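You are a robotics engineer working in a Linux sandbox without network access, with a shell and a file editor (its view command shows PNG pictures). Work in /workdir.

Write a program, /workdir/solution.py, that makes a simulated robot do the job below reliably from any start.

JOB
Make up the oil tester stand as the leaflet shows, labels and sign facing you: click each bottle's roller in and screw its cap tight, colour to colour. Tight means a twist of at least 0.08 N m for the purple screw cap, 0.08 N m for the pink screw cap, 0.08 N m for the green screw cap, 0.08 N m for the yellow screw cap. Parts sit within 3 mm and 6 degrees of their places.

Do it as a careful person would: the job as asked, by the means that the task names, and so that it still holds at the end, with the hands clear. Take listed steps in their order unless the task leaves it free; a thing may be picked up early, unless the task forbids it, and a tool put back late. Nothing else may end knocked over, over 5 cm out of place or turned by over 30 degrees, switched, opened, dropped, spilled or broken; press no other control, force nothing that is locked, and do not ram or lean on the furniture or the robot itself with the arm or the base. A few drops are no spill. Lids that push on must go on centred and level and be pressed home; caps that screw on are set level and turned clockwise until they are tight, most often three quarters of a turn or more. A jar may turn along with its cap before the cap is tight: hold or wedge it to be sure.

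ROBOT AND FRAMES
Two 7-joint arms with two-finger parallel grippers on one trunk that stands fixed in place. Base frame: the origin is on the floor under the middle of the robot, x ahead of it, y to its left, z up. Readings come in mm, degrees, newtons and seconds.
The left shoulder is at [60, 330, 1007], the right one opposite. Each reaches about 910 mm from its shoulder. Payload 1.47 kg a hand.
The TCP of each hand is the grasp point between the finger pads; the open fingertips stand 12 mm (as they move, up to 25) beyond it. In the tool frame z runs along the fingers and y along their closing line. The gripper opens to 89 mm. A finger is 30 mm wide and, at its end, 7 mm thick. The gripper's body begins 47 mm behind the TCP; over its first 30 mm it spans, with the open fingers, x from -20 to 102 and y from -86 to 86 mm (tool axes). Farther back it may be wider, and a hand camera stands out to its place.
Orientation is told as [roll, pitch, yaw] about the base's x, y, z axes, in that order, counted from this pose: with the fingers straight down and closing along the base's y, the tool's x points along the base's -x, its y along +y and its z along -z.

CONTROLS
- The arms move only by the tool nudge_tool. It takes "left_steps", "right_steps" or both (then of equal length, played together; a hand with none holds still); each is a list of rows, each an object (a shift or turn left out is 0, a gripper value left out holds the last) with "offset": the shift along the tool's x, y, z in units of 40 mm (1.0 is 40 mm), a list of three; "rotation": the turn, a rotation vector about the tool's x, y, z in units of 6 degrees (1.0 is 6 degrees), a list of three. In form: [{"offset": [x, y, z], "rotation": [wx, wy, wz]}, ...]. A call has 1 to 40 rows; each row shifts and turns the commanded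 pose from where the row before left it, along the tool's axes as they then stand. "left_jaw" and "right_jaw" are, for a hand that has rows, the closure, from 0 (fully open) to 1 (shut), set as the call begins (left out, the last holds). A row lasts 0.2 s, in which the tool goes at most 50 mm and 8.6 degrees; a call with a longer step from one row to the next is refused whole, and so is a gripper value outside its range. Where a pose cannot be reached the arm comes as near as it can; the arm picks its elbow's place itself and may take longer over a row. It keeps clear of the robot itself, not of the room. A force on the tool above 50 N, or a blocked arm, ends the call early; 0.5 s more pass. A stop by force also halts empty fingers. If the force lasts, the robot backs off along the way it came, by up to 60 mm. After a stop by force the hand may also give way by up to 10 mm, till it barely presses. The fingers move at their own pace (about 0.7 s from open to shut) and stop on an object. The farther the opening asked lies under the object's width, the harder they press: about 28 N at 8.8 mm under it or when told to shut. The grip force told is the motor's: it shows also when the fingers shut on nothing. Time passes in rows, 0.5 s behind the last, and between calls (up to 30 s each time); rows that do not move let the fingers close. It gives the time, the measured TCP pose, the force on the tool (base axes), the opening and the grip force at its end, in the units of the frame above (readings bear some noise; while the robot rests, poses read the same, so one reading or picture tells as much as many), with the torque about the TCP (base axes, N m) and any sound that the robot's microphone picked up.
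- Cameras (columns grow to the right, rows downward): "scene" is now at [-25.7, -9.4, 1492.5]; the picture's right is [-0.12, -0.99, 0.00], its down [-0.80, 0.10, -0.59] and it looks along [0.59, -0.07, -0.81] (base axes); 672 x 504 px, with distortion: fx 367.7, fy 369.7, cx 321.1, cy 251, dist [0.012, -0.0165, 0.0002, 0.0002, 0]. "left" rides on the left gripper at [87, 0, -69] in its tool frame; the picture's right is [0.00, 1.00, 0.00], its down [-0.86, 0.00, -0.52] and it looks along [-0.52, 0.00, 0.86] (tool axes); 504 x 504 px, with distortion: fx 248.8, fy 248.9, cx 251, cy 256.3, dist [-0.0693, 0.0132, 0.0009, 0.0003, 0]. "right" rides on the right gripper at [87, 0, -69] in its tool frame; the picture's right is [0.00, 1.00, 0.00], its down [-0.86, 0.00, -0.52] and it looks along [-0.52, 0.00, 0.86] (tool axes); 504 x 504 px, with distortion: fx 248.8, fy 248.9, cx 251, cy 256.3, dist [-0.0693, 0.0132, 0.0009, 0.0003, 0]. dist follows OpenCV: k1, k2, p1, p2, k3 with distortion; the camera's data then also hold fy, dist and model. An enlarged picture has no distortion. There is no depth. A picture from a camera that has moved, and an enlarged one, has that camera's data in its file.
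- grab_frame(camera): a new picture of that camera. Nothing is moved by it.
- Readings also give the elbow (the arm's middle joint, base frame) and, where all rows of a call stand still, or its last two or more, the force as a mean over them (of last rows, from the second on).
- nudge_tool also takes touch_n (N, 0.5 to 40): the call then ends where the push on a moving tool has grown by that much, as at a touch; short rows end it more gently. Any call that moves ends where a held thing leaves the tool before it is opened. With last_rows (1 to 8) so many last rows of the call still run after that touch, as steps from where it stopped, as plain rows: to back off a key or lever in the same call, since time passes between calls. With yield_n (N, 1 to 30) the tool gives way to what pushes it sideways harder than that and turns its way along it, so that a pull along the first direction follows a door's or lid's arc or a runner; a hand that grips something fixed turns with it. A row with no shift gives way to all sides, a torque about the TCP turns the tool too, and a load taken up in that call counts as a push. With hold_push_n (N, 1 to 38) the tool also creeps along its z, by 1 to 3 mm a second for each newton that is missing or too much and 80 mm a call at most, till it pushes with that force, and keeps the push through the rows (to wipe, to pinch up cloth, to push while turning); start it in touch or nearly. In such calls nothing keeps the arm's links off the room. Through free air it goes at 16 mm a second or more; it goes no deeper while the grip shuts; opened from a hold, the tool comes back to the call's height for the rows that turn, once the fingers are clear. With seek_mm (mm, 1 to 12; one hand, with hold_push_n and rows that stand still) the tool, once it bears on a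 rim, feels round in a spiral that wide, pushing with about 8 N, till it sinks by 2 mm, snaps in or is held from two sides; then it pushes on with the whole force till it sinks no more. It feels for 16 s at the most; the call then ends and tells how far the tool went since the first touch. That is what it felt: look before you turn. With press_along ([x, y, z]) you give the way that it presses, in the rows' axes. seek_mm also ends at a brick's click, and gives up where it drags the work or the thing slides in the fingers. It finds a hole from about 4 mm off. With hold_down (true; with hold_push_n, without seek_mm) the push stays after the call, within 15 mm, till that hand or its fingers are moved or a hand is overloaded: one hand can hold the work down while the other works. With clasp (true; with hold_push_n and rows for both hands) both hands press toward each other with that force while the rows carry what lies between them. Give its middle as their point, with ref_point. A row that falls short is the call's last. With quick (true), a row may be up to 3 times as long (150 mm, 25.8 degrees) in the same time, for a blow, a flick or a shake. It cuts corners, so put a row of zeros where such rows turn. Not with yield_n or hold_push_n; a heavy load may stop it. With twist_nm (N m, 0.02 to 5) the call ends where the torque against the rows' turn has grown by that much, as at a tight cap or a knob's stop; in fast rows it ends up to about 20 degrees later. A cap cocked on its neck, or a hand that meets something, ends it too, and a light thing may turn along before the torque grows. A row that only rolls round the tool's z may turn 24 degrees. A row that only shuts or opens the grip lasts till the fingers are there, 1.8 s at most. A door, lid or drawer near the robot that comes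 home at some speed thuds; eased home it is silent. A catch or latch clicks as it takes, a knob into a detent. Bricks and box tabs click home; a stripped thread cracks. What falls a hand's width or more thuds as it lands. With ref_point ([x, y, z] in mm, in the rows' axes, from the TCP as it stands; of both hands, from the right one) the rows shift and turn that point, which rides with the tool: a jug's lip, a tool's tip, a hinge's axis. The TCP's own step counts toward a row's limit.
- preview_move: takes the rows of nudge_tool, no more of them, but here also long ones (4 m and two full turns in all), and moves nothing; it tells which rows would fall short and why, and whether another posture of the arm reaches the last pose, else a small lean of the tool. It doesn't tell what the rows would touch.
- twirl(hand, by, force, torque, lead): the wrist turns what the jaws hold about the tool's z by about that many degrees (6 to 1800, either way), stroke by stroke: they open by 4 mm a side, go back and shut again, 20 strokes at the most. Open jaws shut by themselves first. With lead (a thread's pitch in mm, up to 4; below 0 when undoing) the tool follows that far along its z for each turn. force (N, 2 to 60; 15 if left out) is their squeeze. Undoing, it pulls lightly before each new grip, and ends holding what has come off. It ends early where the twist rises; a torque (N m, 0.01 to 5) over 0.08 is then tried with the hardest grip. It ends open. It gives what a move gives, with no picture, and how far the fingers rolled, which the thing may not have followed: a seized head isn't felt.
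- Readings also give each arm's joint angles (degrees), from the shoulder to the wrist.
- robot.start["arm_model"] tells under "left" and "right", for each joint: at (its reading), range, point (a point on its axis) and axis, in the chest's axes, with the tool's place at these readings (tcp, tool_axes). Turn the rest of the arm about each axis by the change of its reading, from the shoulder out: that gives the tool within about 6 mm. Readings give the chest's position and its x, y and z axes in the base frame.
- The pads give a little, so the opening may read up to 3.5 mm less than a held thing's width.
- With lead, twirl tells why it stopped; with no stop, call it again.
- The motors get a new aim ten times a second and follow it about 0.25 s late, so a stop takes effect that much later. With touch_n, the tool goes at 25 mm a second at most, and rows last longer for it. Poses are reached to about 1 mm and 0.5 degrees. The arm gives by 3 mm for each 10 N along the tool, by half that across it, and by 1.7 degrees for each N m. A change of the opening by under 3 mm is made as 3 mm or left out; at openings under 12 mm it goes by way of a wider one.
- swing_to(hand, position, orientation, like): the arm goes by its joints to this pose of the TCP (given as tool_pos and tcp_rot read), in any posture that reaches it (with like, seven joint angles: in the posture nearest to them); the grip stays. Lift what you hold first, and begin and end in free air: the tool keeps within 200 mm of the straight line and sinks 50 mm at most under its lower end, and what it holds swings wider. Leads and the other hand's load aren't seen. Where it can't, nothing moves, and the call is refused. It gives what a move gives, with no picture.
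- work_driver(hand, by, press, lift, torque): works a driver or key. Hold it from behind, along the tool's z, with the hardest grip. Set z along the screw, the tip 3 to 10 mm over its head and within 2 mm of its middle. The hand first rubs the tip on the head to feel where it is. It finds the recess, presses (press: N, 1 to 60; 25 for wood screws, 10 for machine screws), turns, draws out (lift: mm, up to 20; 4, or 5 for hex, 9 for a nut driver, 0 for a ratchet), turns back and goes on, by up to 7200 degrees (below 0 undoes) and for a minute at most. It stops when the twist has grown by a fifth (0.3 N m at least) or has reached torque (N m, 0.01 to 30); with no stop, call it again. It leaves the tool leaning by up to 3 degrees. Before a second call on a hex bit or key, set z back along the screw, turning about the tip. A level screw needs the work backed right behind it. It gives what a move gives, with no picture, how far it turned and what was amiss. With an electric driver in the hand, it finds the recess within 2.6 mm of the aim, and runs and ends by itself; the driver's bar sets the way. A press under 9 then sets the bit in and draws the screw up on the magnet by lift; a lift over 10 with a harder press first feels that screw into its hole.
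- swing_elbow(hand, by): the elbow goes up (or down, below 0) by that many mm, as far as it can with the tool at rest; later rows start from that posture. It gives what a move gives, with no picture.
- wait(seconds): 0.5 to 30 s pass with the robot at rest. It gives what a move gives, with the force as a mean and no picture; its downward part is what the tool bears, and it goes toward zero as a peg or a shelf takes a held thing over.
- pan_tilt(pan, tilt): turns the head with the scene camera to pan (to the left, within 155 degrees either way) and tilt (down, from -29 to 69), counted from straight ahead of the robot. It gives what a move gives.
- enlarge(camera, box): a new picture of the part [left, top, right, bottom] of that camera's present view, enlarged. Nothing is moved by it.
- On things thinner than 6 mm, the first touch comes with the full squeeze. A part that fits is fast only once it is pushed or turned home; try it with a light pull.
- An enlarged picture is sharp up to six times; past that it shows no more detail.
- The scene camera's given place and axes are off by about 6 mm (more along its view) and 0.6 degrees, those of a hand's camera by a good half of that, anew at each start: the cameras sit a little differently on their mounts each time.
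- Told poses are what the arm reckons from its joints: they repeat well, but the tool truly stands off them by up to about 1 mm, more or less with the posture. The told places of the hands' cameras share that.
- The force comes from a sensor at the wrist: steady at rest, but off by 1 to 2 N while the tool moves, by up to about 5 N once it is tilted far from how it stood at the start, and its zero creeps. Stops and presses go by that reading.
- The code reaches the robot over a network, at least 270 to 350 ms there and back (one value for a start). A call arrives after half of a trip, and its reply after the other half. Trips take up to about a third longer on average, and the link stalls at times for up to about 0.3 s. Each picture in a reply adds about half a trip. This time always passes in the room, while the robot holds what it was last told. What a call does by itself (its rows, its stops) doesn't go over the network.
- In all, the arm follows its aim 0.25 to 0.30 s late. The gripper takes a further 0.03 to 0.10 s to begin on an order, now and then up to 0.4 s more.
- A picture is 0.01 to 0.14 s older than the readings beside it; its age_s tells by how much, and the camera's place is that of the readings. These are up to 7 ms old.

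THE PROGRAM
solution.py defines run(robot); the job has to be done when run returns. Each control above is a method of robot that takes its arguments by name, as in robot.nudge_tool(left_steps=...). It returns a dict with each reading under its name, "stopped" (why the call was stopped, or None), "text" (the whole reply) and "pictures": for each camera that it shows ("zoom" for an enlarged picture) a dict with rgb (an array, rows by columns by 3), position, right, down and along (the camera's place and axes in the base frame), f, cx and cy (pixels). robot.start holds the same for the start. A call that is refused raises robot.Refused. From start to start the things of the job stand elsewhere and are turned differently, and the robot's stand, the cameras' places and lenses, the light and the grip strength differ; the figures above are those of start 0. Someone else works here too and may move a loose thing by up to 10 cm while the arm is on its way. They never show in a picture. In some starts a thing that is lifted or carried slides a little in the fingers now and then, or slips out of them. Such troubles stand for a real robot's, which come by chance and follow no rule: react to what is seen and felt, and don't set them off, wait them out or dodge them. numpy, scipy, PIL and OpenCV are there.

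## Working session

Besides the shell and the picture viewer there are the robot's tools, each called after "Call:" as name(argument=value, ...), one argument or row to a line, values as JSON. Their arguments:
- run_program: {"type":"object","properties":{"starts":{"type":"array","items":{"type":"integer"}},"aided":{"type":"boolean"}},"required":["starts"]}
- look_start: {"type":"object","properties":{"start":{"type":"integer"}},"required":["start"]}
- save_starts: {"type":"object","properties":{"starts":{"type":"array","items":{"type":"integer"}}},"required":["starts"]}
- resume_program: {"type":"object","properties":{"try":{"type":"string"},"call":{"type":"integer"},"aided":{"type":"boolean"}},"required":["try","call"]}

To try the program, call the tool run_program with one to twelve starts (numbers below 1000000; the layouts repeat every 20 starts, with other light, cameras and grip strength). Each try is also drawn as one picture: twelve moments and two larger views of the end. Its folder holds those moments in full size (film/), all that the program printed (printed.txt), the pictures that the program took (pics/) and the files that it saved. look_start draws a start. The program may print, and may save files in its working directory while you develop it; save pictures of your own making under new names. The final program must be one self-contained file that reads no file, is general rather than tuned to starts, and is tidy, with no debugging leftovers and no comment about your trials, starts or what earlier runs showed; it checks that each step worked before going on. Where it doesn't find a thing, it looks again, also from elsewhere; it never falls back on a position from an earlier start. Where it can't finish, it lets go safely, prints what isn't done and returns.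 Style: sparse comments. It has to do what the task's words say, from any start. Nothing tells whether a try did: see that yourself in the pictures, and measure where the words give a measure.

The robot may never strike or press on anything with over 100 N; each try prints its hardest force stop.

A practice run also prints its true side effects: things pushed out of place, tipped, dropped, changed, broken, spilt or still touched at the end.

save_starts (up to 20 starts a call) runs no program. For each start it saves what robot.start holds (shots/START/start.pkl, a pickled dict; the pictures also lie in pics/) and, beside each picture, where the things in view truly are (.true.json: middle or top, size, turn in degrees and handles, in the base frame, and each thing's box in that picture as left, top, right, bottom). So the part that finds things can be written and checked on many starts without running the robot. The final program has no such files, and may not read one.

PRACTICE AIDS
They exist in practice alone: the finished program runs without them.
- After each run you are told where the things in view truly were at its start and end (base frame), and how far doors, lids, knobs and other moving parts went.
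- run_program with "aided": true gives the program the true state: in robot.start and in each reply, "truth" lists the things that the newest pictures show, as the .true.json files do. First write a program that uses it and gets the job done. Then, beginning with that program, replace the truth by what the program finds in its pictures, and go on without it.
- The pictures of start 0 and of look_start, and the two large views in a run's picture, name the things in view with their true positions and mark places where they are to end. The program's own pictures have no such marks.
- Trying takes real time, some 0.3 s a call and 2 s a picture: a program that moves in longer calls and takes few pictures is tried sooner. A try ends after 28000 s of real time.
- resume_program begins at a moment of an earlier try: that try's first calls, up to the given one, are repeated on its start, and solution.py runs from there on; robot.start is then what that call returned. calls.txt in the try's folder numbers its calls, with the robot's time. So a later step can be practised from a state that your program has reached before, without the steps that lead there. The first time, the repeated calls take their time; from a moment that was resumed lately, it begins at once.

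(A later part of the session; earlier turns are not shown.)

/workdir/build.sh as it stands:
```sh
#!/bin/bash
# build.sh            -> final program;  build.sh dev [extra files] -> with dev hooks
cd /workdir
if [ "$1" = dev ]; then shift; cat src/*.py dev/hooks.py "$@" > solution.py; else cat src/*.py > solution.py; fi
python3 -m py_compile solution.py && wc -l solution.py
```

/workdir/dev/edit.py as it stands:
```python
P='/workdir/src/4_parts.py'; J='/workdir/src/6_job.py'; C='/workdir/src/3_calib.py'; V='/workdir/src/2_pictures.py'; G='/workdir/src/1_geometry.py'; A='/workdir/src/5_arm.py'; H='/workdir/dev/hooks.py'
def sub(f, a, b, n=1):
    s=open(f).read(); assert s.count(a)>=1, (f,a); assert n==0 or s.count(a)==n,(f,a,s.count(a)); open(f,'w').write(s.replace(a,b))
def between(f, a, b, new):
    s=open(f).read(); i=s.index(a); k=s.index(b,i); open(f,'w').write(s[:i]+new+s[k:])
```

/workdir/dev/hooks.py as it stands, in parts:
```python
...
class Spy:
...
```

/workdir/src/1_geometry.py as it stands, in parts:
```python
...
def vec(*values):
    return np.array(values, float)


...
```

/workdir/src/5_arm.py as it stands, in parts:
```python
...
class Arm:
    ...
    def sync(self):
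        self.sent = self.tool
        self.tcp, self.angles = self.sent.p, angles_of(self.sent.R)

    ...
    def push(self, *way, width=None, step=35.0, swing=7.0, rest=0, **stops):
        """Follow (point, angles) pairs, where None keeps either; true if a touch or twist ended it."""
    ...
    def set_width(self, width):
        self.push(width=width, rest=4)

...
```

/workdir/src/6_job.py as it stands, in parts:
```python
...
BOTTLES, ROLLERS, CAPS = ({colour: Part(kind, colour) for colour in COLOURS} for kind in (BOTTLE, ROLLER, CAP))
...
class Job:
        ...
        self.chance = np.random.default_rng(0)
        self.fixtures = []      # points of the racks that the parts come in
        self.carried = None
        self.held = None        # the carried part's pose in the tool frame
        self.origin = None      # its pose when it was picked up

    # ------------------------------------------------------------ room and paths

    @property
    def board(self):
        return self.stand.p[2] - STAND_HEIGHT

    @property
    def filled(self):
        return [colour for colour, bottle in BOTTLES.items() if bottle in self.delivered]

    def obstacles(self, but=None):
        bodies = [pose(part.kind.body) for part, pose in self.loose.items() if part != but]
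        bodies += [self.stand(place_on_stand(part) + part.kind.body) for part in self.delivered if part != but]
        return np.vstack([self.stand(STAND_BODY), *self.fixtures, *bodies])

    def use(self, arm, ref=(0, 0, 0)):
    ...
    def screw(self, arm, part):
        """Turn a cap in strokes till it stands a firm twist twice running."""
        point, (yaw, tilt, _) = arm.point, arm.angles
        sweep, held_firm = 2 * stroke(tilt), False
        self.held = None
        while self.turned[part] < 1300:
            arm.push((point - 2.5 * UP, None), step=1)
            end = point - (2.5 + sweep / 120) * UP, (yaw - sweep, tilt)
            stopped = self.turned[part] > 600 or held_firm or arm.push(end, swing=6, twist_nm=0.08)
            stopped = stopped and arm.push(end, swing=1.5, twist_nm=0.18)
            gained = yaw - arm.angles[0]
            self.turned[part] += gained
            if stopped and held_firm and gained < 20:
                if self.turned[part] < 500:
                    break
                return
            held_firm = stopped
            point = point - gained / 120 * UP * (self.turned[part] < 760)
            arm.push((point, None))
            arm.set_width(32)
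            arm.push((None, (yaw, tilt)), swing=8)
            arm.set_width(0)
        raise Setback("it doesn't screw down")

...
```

Call:
resume_program(
  try="038_start53",
  call=640,
  aided=true,
)

```text
start 53: the program crashed; ended at 1329 s after 0 calls; force stops 0; side effects: oils cap0 is still touched; oils bottle1 was dropped, not set down; oils bottle3 was dropped, not set down; oils bottle0 was dropped, not set down; oils bottle2 was dropped, not set down; picture: runs/039_start53/film.png
truly, at the start (base frame, mm): calm blend bottle middle [732.0, -200.0, 787.0], turned -76.0 degrees; love blend bottle middle [735.0, -275.0, 787.0], turned -112.0 degrees; luck blend bottle middle [732.0, 220.0, 787.0], turned -99.0 degrees; joy blend bottle middle [735.0, 295.0, 787.0], turned -63.0 degrees; oil sign middle [809.0, 255.0, 813.0], turned -90.0 degrees; scent strip holder middle [802.0, -235.0, 788.0], turned 0.0 degrees; purple roller middle [602.0, 225.0, 764.0], turned 0.0 degrees; purple screw cap middle [665.0, -270.0, 766.0], turned 0.0 degrees; pink roller middle [602.0, -260.0, 764.0], turned 0.0 degrees; pink screw cap middle [665.0, 220.0, 766.0], turned 0.0 degrees; green roller middle [602.0, -205.0, 764.0], turned 0.0 degrees; green screw cap middle [665.0, 290.0, 766.0], turned 0.0 degrees; yellow roller middle [602.0, 280.0, 764.0], turned 0.0 degrees; yellow screw cap middle [665.0, -200.0, 766.0], turned 0.0 degrees; moon t-shirt middle [785.0, 531.0, 775.0], its own corners (two of the hem, then the upper outer ends) [[810.0, 471.0, 741.0], [763.0, 522.0, 741.0], [797.0, 635.0, 742.0], [825.0, 555.0, 741.0]], the middle of its top edge [806.0, 547.0, 817.0], 17% lying open; door middle [0.0, -672.0, 999.0],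 turned to 0.0 degrees (shut 0.0, open 100.0)
truly, at the end (base frame, mm): calm blend bottle middle [720.0, 125.0, 797.0], turned 0.0 degrees; love blend bottle middle [719.0, 67.0, 797.0], turned 0.0 degrees; luck blend bottle middle [719.0, 8.0, 797.0], turned -90.0 degrees; joy blend bottle middle [719.0, -48.0, 797.0], turned -90.0 degrees; oil sign middle [810.0, 255.0, 813.0], turned -90.0 degrees; scent strip holder middle [802.0, -235.0, 788.0], turned 0.0 degrees; purple roller middle [721.0, 125.0, 839.0], turned -18.0 degrees; purple screw cap middle [721.0, 125.0, 845.0], turned 81.0 degrees; pink roller middle [719.0, 67.0, 839.0], turned 31.0 degrees; pink screw cap middle [665.0, 220.0, 766.0], turned -3.0 degrees; green roller middle [719.0, 8.0, 839.0], turned 27.0 degrees; green screw cap middle [665.0, 290.0, 766.0], turned 0.0 degrees; yellow roller middle [719.0, -48.0, 839.0], turned -30.0 degrees; yellow screw cap middle [665.0, -200.0, 766.0], turned 0.0 degrees; tester stand middle [737.0, 10.0, 764.0], turned -90.0 degrees; oil work board middle [702.0, 10.0, 753.0], turned -90.0 degrees
truly, parts that move: door turns from 0 (shut) to 100 (open) degrees: 0 at the start, 0 to 0 on the way, 0 at the end
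Traceback (most recent call last):
  File "solution.py", line 1590, in run
    t = time.time(); robot = Spy(robot); job = DEV['job'] = Job(robot)
                                                            ~~~^^^^^^^
  File "solution.py", line 879, in __init__
    self.arms = [Arm(robot, "left"), Arm(robot, "right")]
                 ~~~^^^^^^^^^^^^^^^
  File "solution.py", line 662, in __init__
    self.lens = View(robot.start["pictures"][hand])
                     ~~~~~~~~~~~~~~~~~~~~~~~^^^^^^
KeyError: 'left'
```

```bash
cd /workdir && python3 - <<'EOF'
import sys; sys.path.insert(0,'dev')
from edit import *
sub(H,"    t = time.time(); robot = Spy(robot)","""    for h in ('left', 'right'):
        if h not in robot.start.setdefault('pictures', {}): robot.start['pictures'][h] = robot.grab_frame(camera=h)['pictures'][h]
    t = time.time(); robot = Spy(robot)""")
EOF
./build.sh dev dev/x1.py
```

```text
1614 solution.py
```

Call:
resume_program(
  try="038_start53",
  call=640,
  aided=true,
)

```text
start 53: the program ran to its end; ended at 1454 s after 59 calls; force stops 0; side effects: oils cap0 is still touched; oils bottle1 was dropped, not set down; oils bottle3 was dropped, not set down; oils bottle0 was dropped, not set down; oils bottle2 was dropped, not set down; picture: runs/040_start53/film.png
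truly, at the start (base frame, mm): calm blend bottle middle [732.0, -200.0, 787.0], turned -76.0 degrees; love blend bottle middle [735.0, -275.0, 787.0], turned -112.0 degrees; luck blend bottle middle [732.0, 220.0, 787.0], turned -99.0 degrees; joy blend bottle middle [735.0, 295.0, 787.0], turned -63.0 degrees; oil sign middle [809.0, 255.0, 813.0], turned -90.0 degrees; scent strip holder middle [802.0, -235.0, 788.0], turned 0.0 degrees; purple roller middle [602.0, 225.0, 764.0], turned 0.0 degrees; purple screw cap middle [665.0, -270.0, 766.0], turned 0.0 degrees; pink roller middle [602.0, -260.0, 764.0], turned 0.0 degrees; pink screw cap middle [665.0, 220.0, 766.0], turned 0.0 degrees; green roller middle [602.0, -205.0, 764.0], turned 0.0 degrees; green screw cap middle [665.0, 290.0, 766.0], turned 0.0 degrees; yellow roller middle [602.0, 280.0, 764.0], turned 0.0 degrees; yellow screw cap middle [665.0, -200.0, 766.0], turned 0.0 degrees; moon t-shirt middle [785.0, 531.0, 775.0], its own corners (two of the hem, then the upper outer ends) [[810.0, 471.0, 741.0], [763.0, 522.0, 741.0], [797.0, 635.0, 742.0], [825.0, 555.0, 741.0]], the middle of its top edge [806.0, 547.0, 817.0], 17% lying open; door middle [0.0, -672.0, 999.0], turned to 0.0 degrees (shut 0.0, open 100.0)
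truly, at the end (base frame, mm): calm blend bottle middle [723.0, 125.0, 797.0], turned 0.0 degrees; love blend bottle middle [722.0, 67.0, 797.0], turned 0.0 degrees; luck blend bottle middle [721.0, 8.0, 797.0], turned -90.0 degrees; joy blend bottle middle [720.0, -48.0, 797.0], turned -90.0 degrees; oil sign middle [810.0, 255.0, 813.0], turned -90.0 degrees; scent strip holder middle [803.0, -235.0, 788.0], turned 0.0 degrees; purple screw cap middle [723.0, 125.0, 840.0], turned 168.0 degrees; pink roller middle [722.0, 67.0, 839.0], turned 31.0 degrees; pink screw cap middle [666.0, 220.0, 766.0], turned -3.0 degrees; green roller middle [721.0, 8.0, 839.0], turned 27.0 degrees; green screw cap middle [666.0, 290.0, 766.0], turned 0.0 degrees; yellow roller middle [720.0, -48.0, 839.0], turned -30.0 degrees; yellow screw cap middle [666.0, -200.0, 766.0], turned 0.0 degrees; tester stand middle [739.0, 10.0, 764.0], turned -90.0 degrees; oil work board middle [703.0, 10.0, 753.0], turned -90.0 degrees; oil stand leaflet middle [1011.0, 24.0, 873.0], turned -89.0 degrees
truly, parts that move: door turns from 0 (shut) to 100 (open) degrees: 0 at the start, 0 to 0 on the way, 0 at the end
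start [721.3 123.9 853.3] [[720.0, 125.0], [737.0, 10.0]]
0 mid [-3.9  0.8] end [-3.2  0.2] [-2.3  0.9] close [-1.9  0.6] open [-0.1  0.6] [0.5 0.7] pos [-0.2  0.2] [0.6 1. ] [0.9 0.1] [ 2.  -0.4] [ 2.  -0.6] [[721.0, 125.0], [738.0, 10.0]]
1 mid [-3.6  0.9] end [-2.5 -0.2] [-0.7  0.3] close [-1.7  0.5] open [0.2 0.3] [0.5 1. ] pos [ 1.2 -0.1] [1.3 0.5] [ 1.5 -0.3] [ 1.9 -0.9] [ 2.2 -0.6] [[721.0, 125.0], [738.0, 10.0]]
2 mid [-3.1  0.4] end [-2.4  0.5] [-2.3  0.6] close [-1.3  0.2] open [-0.2  0.4] [0.6 0.7] pos [ 1.  -0.5] [ 0.8 -0. ] [ 1.2 -0.2] [ 1.7 -0.7] [ 2.3 -0.3] [[722.0, 125.0], [738.0, 10.0]]
3 mid [-2.7  0.8] end [-2.6 -0.9] [-0.9 -0.1] close [-0.9  0.1] open [0.3 0.5] [0.6 0.9] pos [ 1.5 -0.1] [ 1.4 -0.1] [ 1.7 -0.5] [ 2.7 -0.5] [ 2.4 -0.5] [[722.0, 125.0], [739.0, 10.0]]
4 mid [-2.9  1. ] end [-3.1  0.4] [-2.3  0.9] close [-0.6  0.1] open [0.2 0.4] [0.5 0.9] pos [ 1.6 -0.6] [ 1.3 -0.2] [ 1.6 -0.1] [ 2.4 -0.5] [ 2.3 -1.1] [[722.0, 125.0], [739.0, 10.0]]
5 mid [-1.   0.5] end [-1.8 -0.2] [-0.5  0.2] close [-0.3 -0. ] open [0.4 0.3] [0.5 0.8] pos [ 1.8 -1.1] [ 1.6 -0.1] [ 1.4 -0.1] [ 2.2 -0.7] [ 2.5 -0.4] [[723.0, 125.0], [739.0, 10.0]]
6 mid [-2.3  0.6] end [-2.9  0.2] [-1.7  1.1] close [0.1 0.2] open [0.3 0.6] [0.5 0.8] pos [ 2.1 -0.4] [ 1.3 -0. ] [1.4 0.3] [ 1.9 -1. ] [ 1.9 -0.4] [[723.0, 125.0], [739.0, 10.0]]
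 end t1453 calls 49 pics 0 real 81
```

```bash
cd /workdir && python3 - <<'EOF'
import sys; sys.path.insert(0,'dev')
from edit import *
sub(A,'''    @property
    def point(self):''','''    @property
    def force(self):
        return vec(*self.readings[f"{self.hand}_force"])

    @property
    def point(self):''')
sub(J,'''            arm.push((point, None))
            arm.set_width(32)
            arm.push((None, (yaw, tilt)), swing=8)
''','''            arm.push((point, None), rest=1)
            # A sideways load tells that the hand turns off the cap's axis.
            load = arm.force
            arm.set_width(32)
            point = point + np.clip(0.4 * (load - arm.force), -1, 1) * (1, 1, 0)
            arm.push((point, (yaw, tilt)), swing=8)
''')
EOF
cat > dev/x1.py <<'EOF'

def dev_main(job):
    arm = job.arms[1]; arm.ref = vec(0, 0, 12); arm.sync(); arm.angles = vec(80, 35, 0)
    _s = arm.set_width
    def sw(w):
        f = arm.force; _s(w)
        if w: print((f - arm.force)[:2], arm.point[:2], end=' ')
    arm.set_width = sw
    job.screw(arm, CAPS['purple']); print(job.turned[CAPS['purple']]); arm.set_width(34)
EOF
./build.sh dev dev/x1.py
```

```text
1611 solution.py
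```

Call:
resume_program(
  try="038_start53",
  call=640,
  aided=true,
)

```text
start 53: the program ran to its end; ended at 1485 s after 64 calls; force stops 0; side effects: oils bottle1 was dropped, not set down; oils bottle3 was dropped, not set down; oils bottle0 was dropped, not set down; oils bottle2 was dropped, not set down; picture: runs/041_start53/film.png
truly, at the start (base frame, mm): calm blend bottle middle [732.0, -200.0, 787.0], turned -76.0 degrees; love blend bottle middle [735.0, -275.0, 787.0], turned -112.0 degrees; luck blend bottle middle [732.0, 220.0, 787.0], turned -99.0 degrees; joy blend bottle middle [735.0, 295.0, 787.0], turned -63.0 degrees; oil sign middle [809.0, 255.0, 813.0], turned -90.0 degrees; scent strip holder middle [802.0, -235.0, 788.0], turned 0.0 degrees; purple roller middle [602.0, 225.0, 764.0], turned 0.0 degrees; purple screw cap middle [665.0, -270.0, 766.0], turned 0.0 degrees; pink roller middle [602.0, -260.0, 764.0], turned 0.0 degrees; pink screw cap middle [665.0, 220.0, 766.0], turned 0.0 degrees; green roller middle [602.0, -205.0, 764.0], turned 0.0 degrees; green screw cap middle [665.0, 290.0, 766.0], turned 0.0 degrees; yellow roller middle [602.0, 280.0, 764.0], turned 0.0 degrees; yellow screw cap middle [665.0, -200.0, 766.0], turned 0.0 degrees; moon t-shirt middle [785.0, 531.0, 775.0], its own corners (two of the hem, then the upper outer ends) [[810.0, 471.0, 741.0], [763.0, 522.0, 741.0], [797.0, 635.0, 742.0], [825.0, 555.0, 741.0]], the middle of its top edge [806.0, 547.0, 817.0], 17% lying open; door middle [0.0, -672.0, 999.0], turned to 0.0 degrees (shut 0.0, open 100.0)
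truly, at the end (base frame, mm): calm blend bottle middle [721.0, 125.0, 797.0], turned -3.0 degrees; love blend bottle middle [721.0, 67.0, 797.0], turned 0.0 degrees; luck blend bottle middle [720.0, 9.0, 797.0], turned -90.0 degrees; joy blend bottle middle [720.0, -48.0, 797.0], turned -90.0 degrees; oil sign middle [810.0, 255.0, 813.0], turned -90.0 degrees; scent strip holder middle [802.0, -235.0, 788.0], turned 0.0 degrees; purple screw cap middle [721.0, 125.0, 839.0], turned 78.0 degrees; pink roller middle [721.0, 67.0, 839.0], turned 31.0 degrees; pink screw cap middle [666.0, 220.0, 766.0], turned -3.0 degrees; green roller middle [720.0, 9.0, 839.0], turned 27.0 degrees; green screw cap middle [666.0, 290.0, 766.0], turned 0.0 degrees; yellow roller middle [720.0, -48.0, 839.0], turned -30.0 degrees; yellow screw cap middle [665.0, -200.0, 766.0], turned 0.0 degrees; tester stand middle [738.0, 10.0, 764.0], turned -90.0 degrees; oil work board middle [702.0, 10.0, 753.0], turned -90.0 degrees; oil stand leaflet middle [1011.0, 24.0, 873.0], turned -89.0 degrees
truly, parts that move: door turns from 0 (shut) to 100 (open) degrees: 0 at the start, 0 to 0 on the way, 0 at the end
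[-2.3  1. ] [721.3 123.9] [2.1 0.2] [720.4 124.3] [ 0.6 -0.5] [721.2 124.4] [-0.9  0.6] [721.5 124.2] [-0.6  0.3] [721.1 124.4] [ 0.4 -0.5] [720.9 124.5] [0.  0.7] [721.  124.3] [2.3 0.5] [721.  124.6] [-1.2 -0.1] [721.9 124.8] 725.5575005642859
[-0.1  0. ] [721.  124.8]  end t1485 calls 62 pics 0 real 98
```

```bash
cd /workdir; ls; cat build.sh; wc -l src/*
```

```text
__pycache__
build.sh
dev
mont.py
pics
runs
shots
show.py
solution.py
src
start0
#!/bin/bash
# build.sh            -> final program;  build.sh dev [extra files] -> with dev hooks
cd /workdir
if [ "$1" = dev ]; then shift; cat src/*.py dev/hooks.py "$@" > solution.py; else cat src/*.py > solution.py; fi
python3 -m py_compile solution.py && wc -l solution.py
  106 src/1_geometry.py
  146 src/2_pictures.py
   84 src/3_calib.py
  264 src/4_parts.py
  211 src/5_arm.py
  719 src/6_job.py
 1530 total
```

```bash
cd /workdir; cat src/1_geometry.py src/2_pictures.py src/3_calib.py
```

```text
"""Make up the oil tester stand: bottles, rollers, caps, scent strip holder, sign."""
from collections import Counter
from contextlib import suppress
from dataclasses import dataclass, replace
from functools import cached_property
from itertools import product

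import cv2
import numpy as np
from scipy.spatial.distance import cdist
from scipy.spatial.transform import Rotation

# Lengths are in mm, angles in degrees, forces in N.

# ---------------------------------------------------------------- geometry

UP = np.array([0.0, 0.0, 1.0])


def vec(*values):
    return np.array(values, float)


def norm(v):
    return np.linalg.norm(v, axis=-1)


def wrap(angle, period=360):
    return (angle + period / 2) % period - period / 2


def turn(axis, angle):
    return Rotation.from_euler(axis, angle, degrees=True).as_matrix()


def heading(yaw):
    return turn("z", yaw)[:, 0]


def bearing(v):
    return float(np.degrees(np.arctan2(v[1], v[0])))


def elevation(v):
    return float(np.degrees(np.arctan2(v[2], norm(v[:2]))))


def grid(*axes):
    return np.array(list(product(*axes)), float)


def steps(reach, step):
    return np.arange(-reach, reach + step / 2, step)


class Pose:
    def __init__(self, p=(0, 0, 0), R=np.eye(3)):
        self.p, self.R = np.array(p, float), R

    def __call__(self, points):
        return np.asarray(points, float) @ self.R.T + self.p

    def __matmul__(self, other):
        return Pose(self(other.p), self.R @ other.R)

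    def inverse(self):
        return Pose(-self.p @ self.R, self.R.T)

    def shifted(self, offset):
        return Pose(self.p + offset, self.R)

    @property
    def yaw(self):
        return bearing(self.R[:, 0])


def line(a, b, n):
    """Edge samples: n pairs of a point and one a little farther along."""
    a, b = vec(*a), vec(*b)
    points = np.linspace(a, b, n)
    return np.stack([points, points + 0.1 * (b - a) / norm(b - a)], 1)


def rectangle(x, y, z, half_x, half_y, spacing=3.0, corner=1.5):
    sides = []
    for k in (1, -1):
        ends = k * vec(half_x - corner, half_y - corner)
        sides.append(line((-ends[0], -k * half_y, 0), (ends[0], -k * half_y, 0), int(2 * half_x / spacing)))
        sides.append(line((k * half_x, -ends[1], 0), (k * half_x, ends[1], 0), int(2 * half_y / spacing)))
    return np.vstack(sides) + vec(x, y, z)


def ring(radius, z, n=16):
    angles = np.arange(n) * 2 * np.pi / n
    return np.c_[radius * np.cos(angles), radius * np.sin(angles), np.full(n, z)]


def circle(radius, z, n=48):
    points = ring(radius, z, n)
    return np.stack([points, points + 0.1 * np.cross(UP, points) / radius], 1)


def block(xs, ys, zs, spacing):
    """Points that fill a box."""
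    return grid(*(np.linspace(a, b, int(np.ceil((b - a) / spacing)) + 1) for a, b in (xs, ys, zs)))


# ---------------------------------------------------------------- pictures

def ramp(x, zero, one):
    return np.clip((x - zero) / (one - zero), 0, 1)


def sample(image, uv, border=cv2.BORDER_REPLICATE):
    flat = np.float32(uv).reshape(-1, 2)
    maps = np.pad(flat, ((0, -len(flat) % 1024), (0, 0))).reshape(-1, 1024, 2)
    values = cv2.remap(image, maps, None, cv2.INTER_LINEAR, borderMode=border)
    return values.reshape(-1, *image.shape[2:])[:len(flat)].reshape(*uv.shape[:-1], *image.shape[2:])


class View:
    """An enlarged (pinhole) picture with the pose of its camera."""

    def __init__(self, picture, correction=Pose(), balance=1.0):
        axes = np.c_[picture["right"], picture["down"], picture["along"]]
        self.eye = Pose(picture["position"], Rotation.from_matrix(axes).as_matrix()) @ correction
        self.f, self.centre = picture["f"], vec(picture["cx"], picture["cy"])
        self.rgb = cv2.GaussianBlur(np.float32(picture["rgb"] * balance), (0, 0), 0.8)

    def project(self, points):
        q = (points - self.eye.p) @ self.eye.R
        return self.centre + self.f * q[..., :2] / np.maximum(q[..., 2:], 1)

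    def unproject(self, uv, z):
        ray = self.eye.R @ np.r_[(uv - self.centre) / self.f, 1]
        return self.eye.p + ray * (z - self.eye.p[2]) / ray[2]

    def scale(self, point):
        return self.f / ((point - self.eye.p) @ self.eye.R[:, 2])

    def shows(self, uv, margin=3):
        return np.all((uv > margin) & (uv < vec(*self.rgb.shape[1::-1]) - 1 - margin), -1)

    @cached_property
    def tone(self):
        return np.sqrt(self.rgb) * 16

    @cached_property
    def tint(self):
        return 128 * self.rgb / (self.rgb.mean(2, keepdims=True) + 12)

    @cached_property
    def shades(self):
        """For each shade, how well each pixel shows it (0 to 1)."""
        hue, saturation, value = cv2.split(cv2.cvtColor(self.rgb / 255, cv2.COLOR_RGB2HSV))
        small = cv2.resize(np.uint8(np.clip(value, 0.02, 1) * 255), None, fx=0.25, fy=0.25, interpolation=cv2.INTER_AREA)
        surroundings = cv2.medianBlur(small, min(int(self.f / 8) | 1, 125)) / np.float32(255)
        light = value / cv2.resize(surroundings, value.shape[::-1])
        grain = self.f / 160
        detail = cv2.GaussianBlur(abs(light - cv2.GaussianBlur(light, (0, 0), grain)), (0, 0), grain)

        def near(centre, full, none):
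            return ramp(abs(wrap(hue - centre)), none, full)

        shades = {
            "purple": near(275, 35, 60) * ramp(saturation, 0.08, 0.2),
            "pink": near(350, 20, 32) * ramp(saturation, 0.15, 0.27) * ramp(light, 0.45, 0.6),
            "green": near(125, 45, 60) * ramp(saturation, 0.15, 0.28),
            "yellow": near(48, 8, 13) * ramp(saturation, 0.52, 0.66),
            "busy": ramp(detail, 0.02, 0.06) * ramp(saturation, 0.5, 0.35),
            "blank": ramp(detail, 0.05, 0.02) * ramp(saturation, 0.3, 0.22) * ramp(light, 0.6, 1.0),
        }
        dark = np.maximum(near(10, 25, 38) * ramp(light, 0.66, 0.48), ramp(light, 0.36, 0.26))
        shades["glass"] = dark * (1 - shades["purple"]) * (1 - shades["green"]) * (1 - shades["yellow"])
        return shades

    def explain(self, points):
        """Play down the pixels that the hull of these points accounts for."""
        mask = np.zeros(self.rgb.shape[:2], np.uint8)
        cv2.fillConvexPoly(mask, cv2.convexHull(np.int32(self.project(points).clip(-9999, 9999).round())), 1)
        mask = cv2.dilate(mask, np.ones((5, 5), np.uint8)) > 0
        for shade in self.shades.values():
            shade[mask] = np.minimum(shade[mask], 0.25)


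def find_edges(image, uv, normals, reach):
    """Offset and strength of the best edge along each normal; in a one-channel image only rising ones count."""
    offsets = steps(np.ceil(reach) + 1, 0.5)
    along = normals[:, ::-1] * vec(-1, 1)
    spots = uv[:, None, None] + offsets[:, None, None] * normals[:, None, None] + vec(-2, 0, 2)[:, None] * along[:, None, None]
    profile = sample(image, spots).mean(2)
    slope = profile[:, 2:] - profile[:, :-2]
    slope, offsets = slope if image.ndim == 2 else norm(slope), offsets[1:-1]
    inner = slope[:, 1:-1]
    peaks = np.where((inner >= slope[:, :-2]) & (inner >= slope[:, 2:]), inner, 0)
    best = np.argmax(peaks * np.exp(-0.5 * (offsets[1:-1] / reach) ** 2), 1)
    rows = np.arange(len(best))
    before, top, after = slope[rows, best], slope[rows, best + 1], slope[rows, best + 2]
    fine = 0.25 * (after - before) / np.maximum(2 * top - before - after, 1e-3)
    return offsets[best + 1] + np.clip(fine, -0.5, 0.5), peaks[rows, best]


def project_edges(view, edges):
    uv = view.project(edges)
    along = uv[:, 1] - uv[:, 0]
    return uv[:, 0], along[:, ::-1] * vec(-1, 1) / np.maximum(norm(along), 1e-9)[:, None]


def fit_edges(shots, pose, spread, reaches, faintest=4.0):
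    """Move a pose till its edges lie on those in the pictures; also tell the share that do.

    Each shot is (view, image, edges); spread gives how far each shift and turn may be off.
    """
    start, x = pose, np.zeros(6)
    prior = np.diag(1 / np.maximum(spread, 1e-4) ** 2)

    def moved(x):
        return Pose(start.p + x[:3], Rotation.from_rotvec(x[3:], degrees=True).as_matrix() @ start.R)

    for reach in reaches:
        slopes, gaps, count = [], [], 0
        for view, image, edges in shots:
            edges = edges(view, pose) if callable(edges) else edges
            uv, normals = project_edges(view, pose(edges))
            scale = view.scale(pose(edges[:, 0].mean(0)))
            offset, strength = find_edges(image, uv, normals, max(1.5, reach * scale))
            shown = view.shows(uv)
            keep = shown & (strength > faintest)
            count += shown.sum()
            nudged = [view.project(moved(x + 0.01 * e)(edges[:, 0])) for e in np.eye(6)]
            slopes.append(np.stack([((n - uv) * normals).sum(1) / 0.01 for n in nudged], 1)[keep] / scale)
            gaps.append(offset[keep] / scale)
        slopes, gaps, change = np.vstack(slopes), np.concatenate(gaps), np.zeros(6)
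        for width in (1.0, 0.6, 0.35, 0.25, 0.25):
            weighted = slopes.T / (1 + ((gaps - slopes @ change) / (width * reach)) ** 2) / 0.3 ** 2
            change = np.linalg.solve(weighted @ slopes + prior, weighted @ gaps - prior @ x)
        x = x + change
        pose = moved(x)
    return pose, np.sum(abs(gaps - slopes @ change) < 0.7 * reaches[-1]) / max(count, 1)


def best_shift(shots, pose, shifts):
    """The shift of a pose that lays its edges on the strongest edges in the pictures."""
    total = 0
    for view, image, edges in shots:
        edges = pose(edges(view, pose) if callable(edges) else edges)
        normals = project_edges(view, edges)[1] * max(1.0, 0.4 * view.scale(edges[:, 0].mean(0)))
        uv = view.project(edges[:, 0] + shifts[:, None])
        rise = sample(image, uv + normals) - sample(image, uv - normals)
        total = total + np.tanh((rise if image.ndim == 2 else norm(rise)) / 20).sum(1)
    return pose.shifted(shifts[np.argmax(total)])


# ---------------------------------------------------------------- hand camera

# Outline of a finger: ends of each edge as (tool x, outward from the pad, tool z from the tip) and its samples.
FINGER_EDGES = (
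    ((10, 0, -1.56), (-10, 0, -1.56), 14),
    ((-14.54, 0, -7), (-14.54, 0, -22), 12),
    ((15.96, 6.88, -18), (15.96, 6.88, -5), 14),
    ((15.53, 6, -2.26), (15.53, 3, -2.26), 5),
    ((7.88, 13.86, -30), (7.88, 13.86, -13), 12),
)


def fingertip(width):
    """How far the fingertips stand beyond the TCP at this opening."""
    return np.sqrt(55 ** 2 - (width / 2 - 9) ** 2) - 29.9


def finger_edges(width, side):
    edges = [line(a, b, n) if side > 0 else line(b, a, n) for a, b, n in FINGER_EDGES]
    return (np.vstack(edges) + vec(0, width / 2, fingertip(width))) * vec(1, side, 1)


def camera_correction(pictures, mount):
    """How the camera truly sits, from (view, opening, side) pictures of the fingers."""
    shots = []
    for view, width, side in pictures:
        view.eye = Pose()
        shots.append((view, view.tone.mean(2), mount.inverse()(finger_edges(width, side))))
    pose = best_shift(shots, Pose(), grid(steps(9, 0.75), steps(9, 0.75), steps(12, 1.5)))
    pose, share = fit_edges(shots, pose, vec(4, 4, 6, 0.3, 0.3, 0.3), (2, 1.2, 0.8, 0.5, 0.4, 0.4))
    return pose.inverse(), share


# ---------------------------------------------------------------- the stand

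# The stand's frame lies in the middle of its top, x away from the robot.
COLOURS = ("purple", "pink", "green", "yellow")
STAND_HEIGHT = 30
BOARD_HEIGHT = 9
PATCH = {colour: vec(-44, 115 - 58 * k, 0) for k, colour in enumerate(COLOURS)}
SOCKET = {colour: vec(-18, 115 - 58 * k, -20) for k, colour in enumerate(COLOURS)}
HOLE = vec(-5, -118, -14)
SLOT = vec(40, 28, -16)
PATCH_EDGES = np.vstack([rectangle(*p, 6, 15) for p in PATCH.values()])
SOCKET_EDGES = {colour: rectangle(x, y, -2, 13.5, 13.5) for colour, (x, y, _) in SOCKET.items()}
HOLE_EDGES = circle(16, -2, 40) + HOLE * (1, 1, 0)
SLOT_EDGES = rectangle(*SLOT[:2], -2, 1.5, 61.4, 4, 1.3)
STAND_BODY = block((-55, 55), (-150, 150), (-STAND_HEIGHT, 0), 10)
STAND_TOP = block((-45, 45), (-140, 140), (0, 0), 5)
STAND_MARKS = (block((-55, -36), (-80, 135), (-STAND_HEIGHT, 0), 300), HOLE_EDGES[:, 0], SLOT_EDGES[:, 0],
               *(edges[:, 0] for edges in SOCKET_EDGES.values()))


def white_balance(view, stand):
    """Gains that give the stand's four colour patches their usual mean colour."""
    spots = [stand(p + grid(steps(3, 3), steps(9, 3), [0])) for p in PATCH.values()]
    return vec(118, 100, 82) / np.mean([np.median(sample(view.rgb, view.project(s)), 0) for s in spots], 0)


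def fit_stand(view, guess, doubt, filled=()):
    """The stand's pose near a guess whose height is in this much doubt; filled sockets don't count."""
    edges = [PATCH_EDGES, HOLE_EDGES, *(e for colour, e in SOCKET_EDGES.items() if colour not in filled)]
    edges = np.vstack(edges if filled else edges + [SLOT_EDGES])
    return fit_edges([(view, view.tone, edges)], guess, vec(5, 5, doubt, 0, 0, 3), (2.5, 1.5, 0.8, 0.8))


def find_stand(view, level=None, filled=()):
    """The stand's pose from its purple and green patches, or None."""
    def blobs(colour):
        _, _, stats, centres = cv2.connectedComponentsWithStats(np.uint8(view.shades[colour] > 0.5))
        return [view.unproject(c, view.eye.p[2] - 1) - view.eye.p for c in centres[1:][stats[1:, 4] > 20]]

    best, best_share = None, 0.4
    for purple, green in product(blobs("purple"), blobs("green")):
        depth = norm(PATCH["purple"] - PATCH["green"]) / max(norm(purple - green), 1e-6)
        yaw = wrap(bearing(purple - green) - 90)
        if 100 < depth < 1000 and abs(yaw) < 50:
            R = turn("z", yaw)
            depth, doubt = (view.eye.p[2] - level, 0) if level else (depth, 5)
            pose, share = fit_stand(view, Pose(view.eye.p + depth * purple - R @ PATCH["purple"], R), doubt, filled)
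            if share > best_share:
                best, best_share = pose, share
    return best
```

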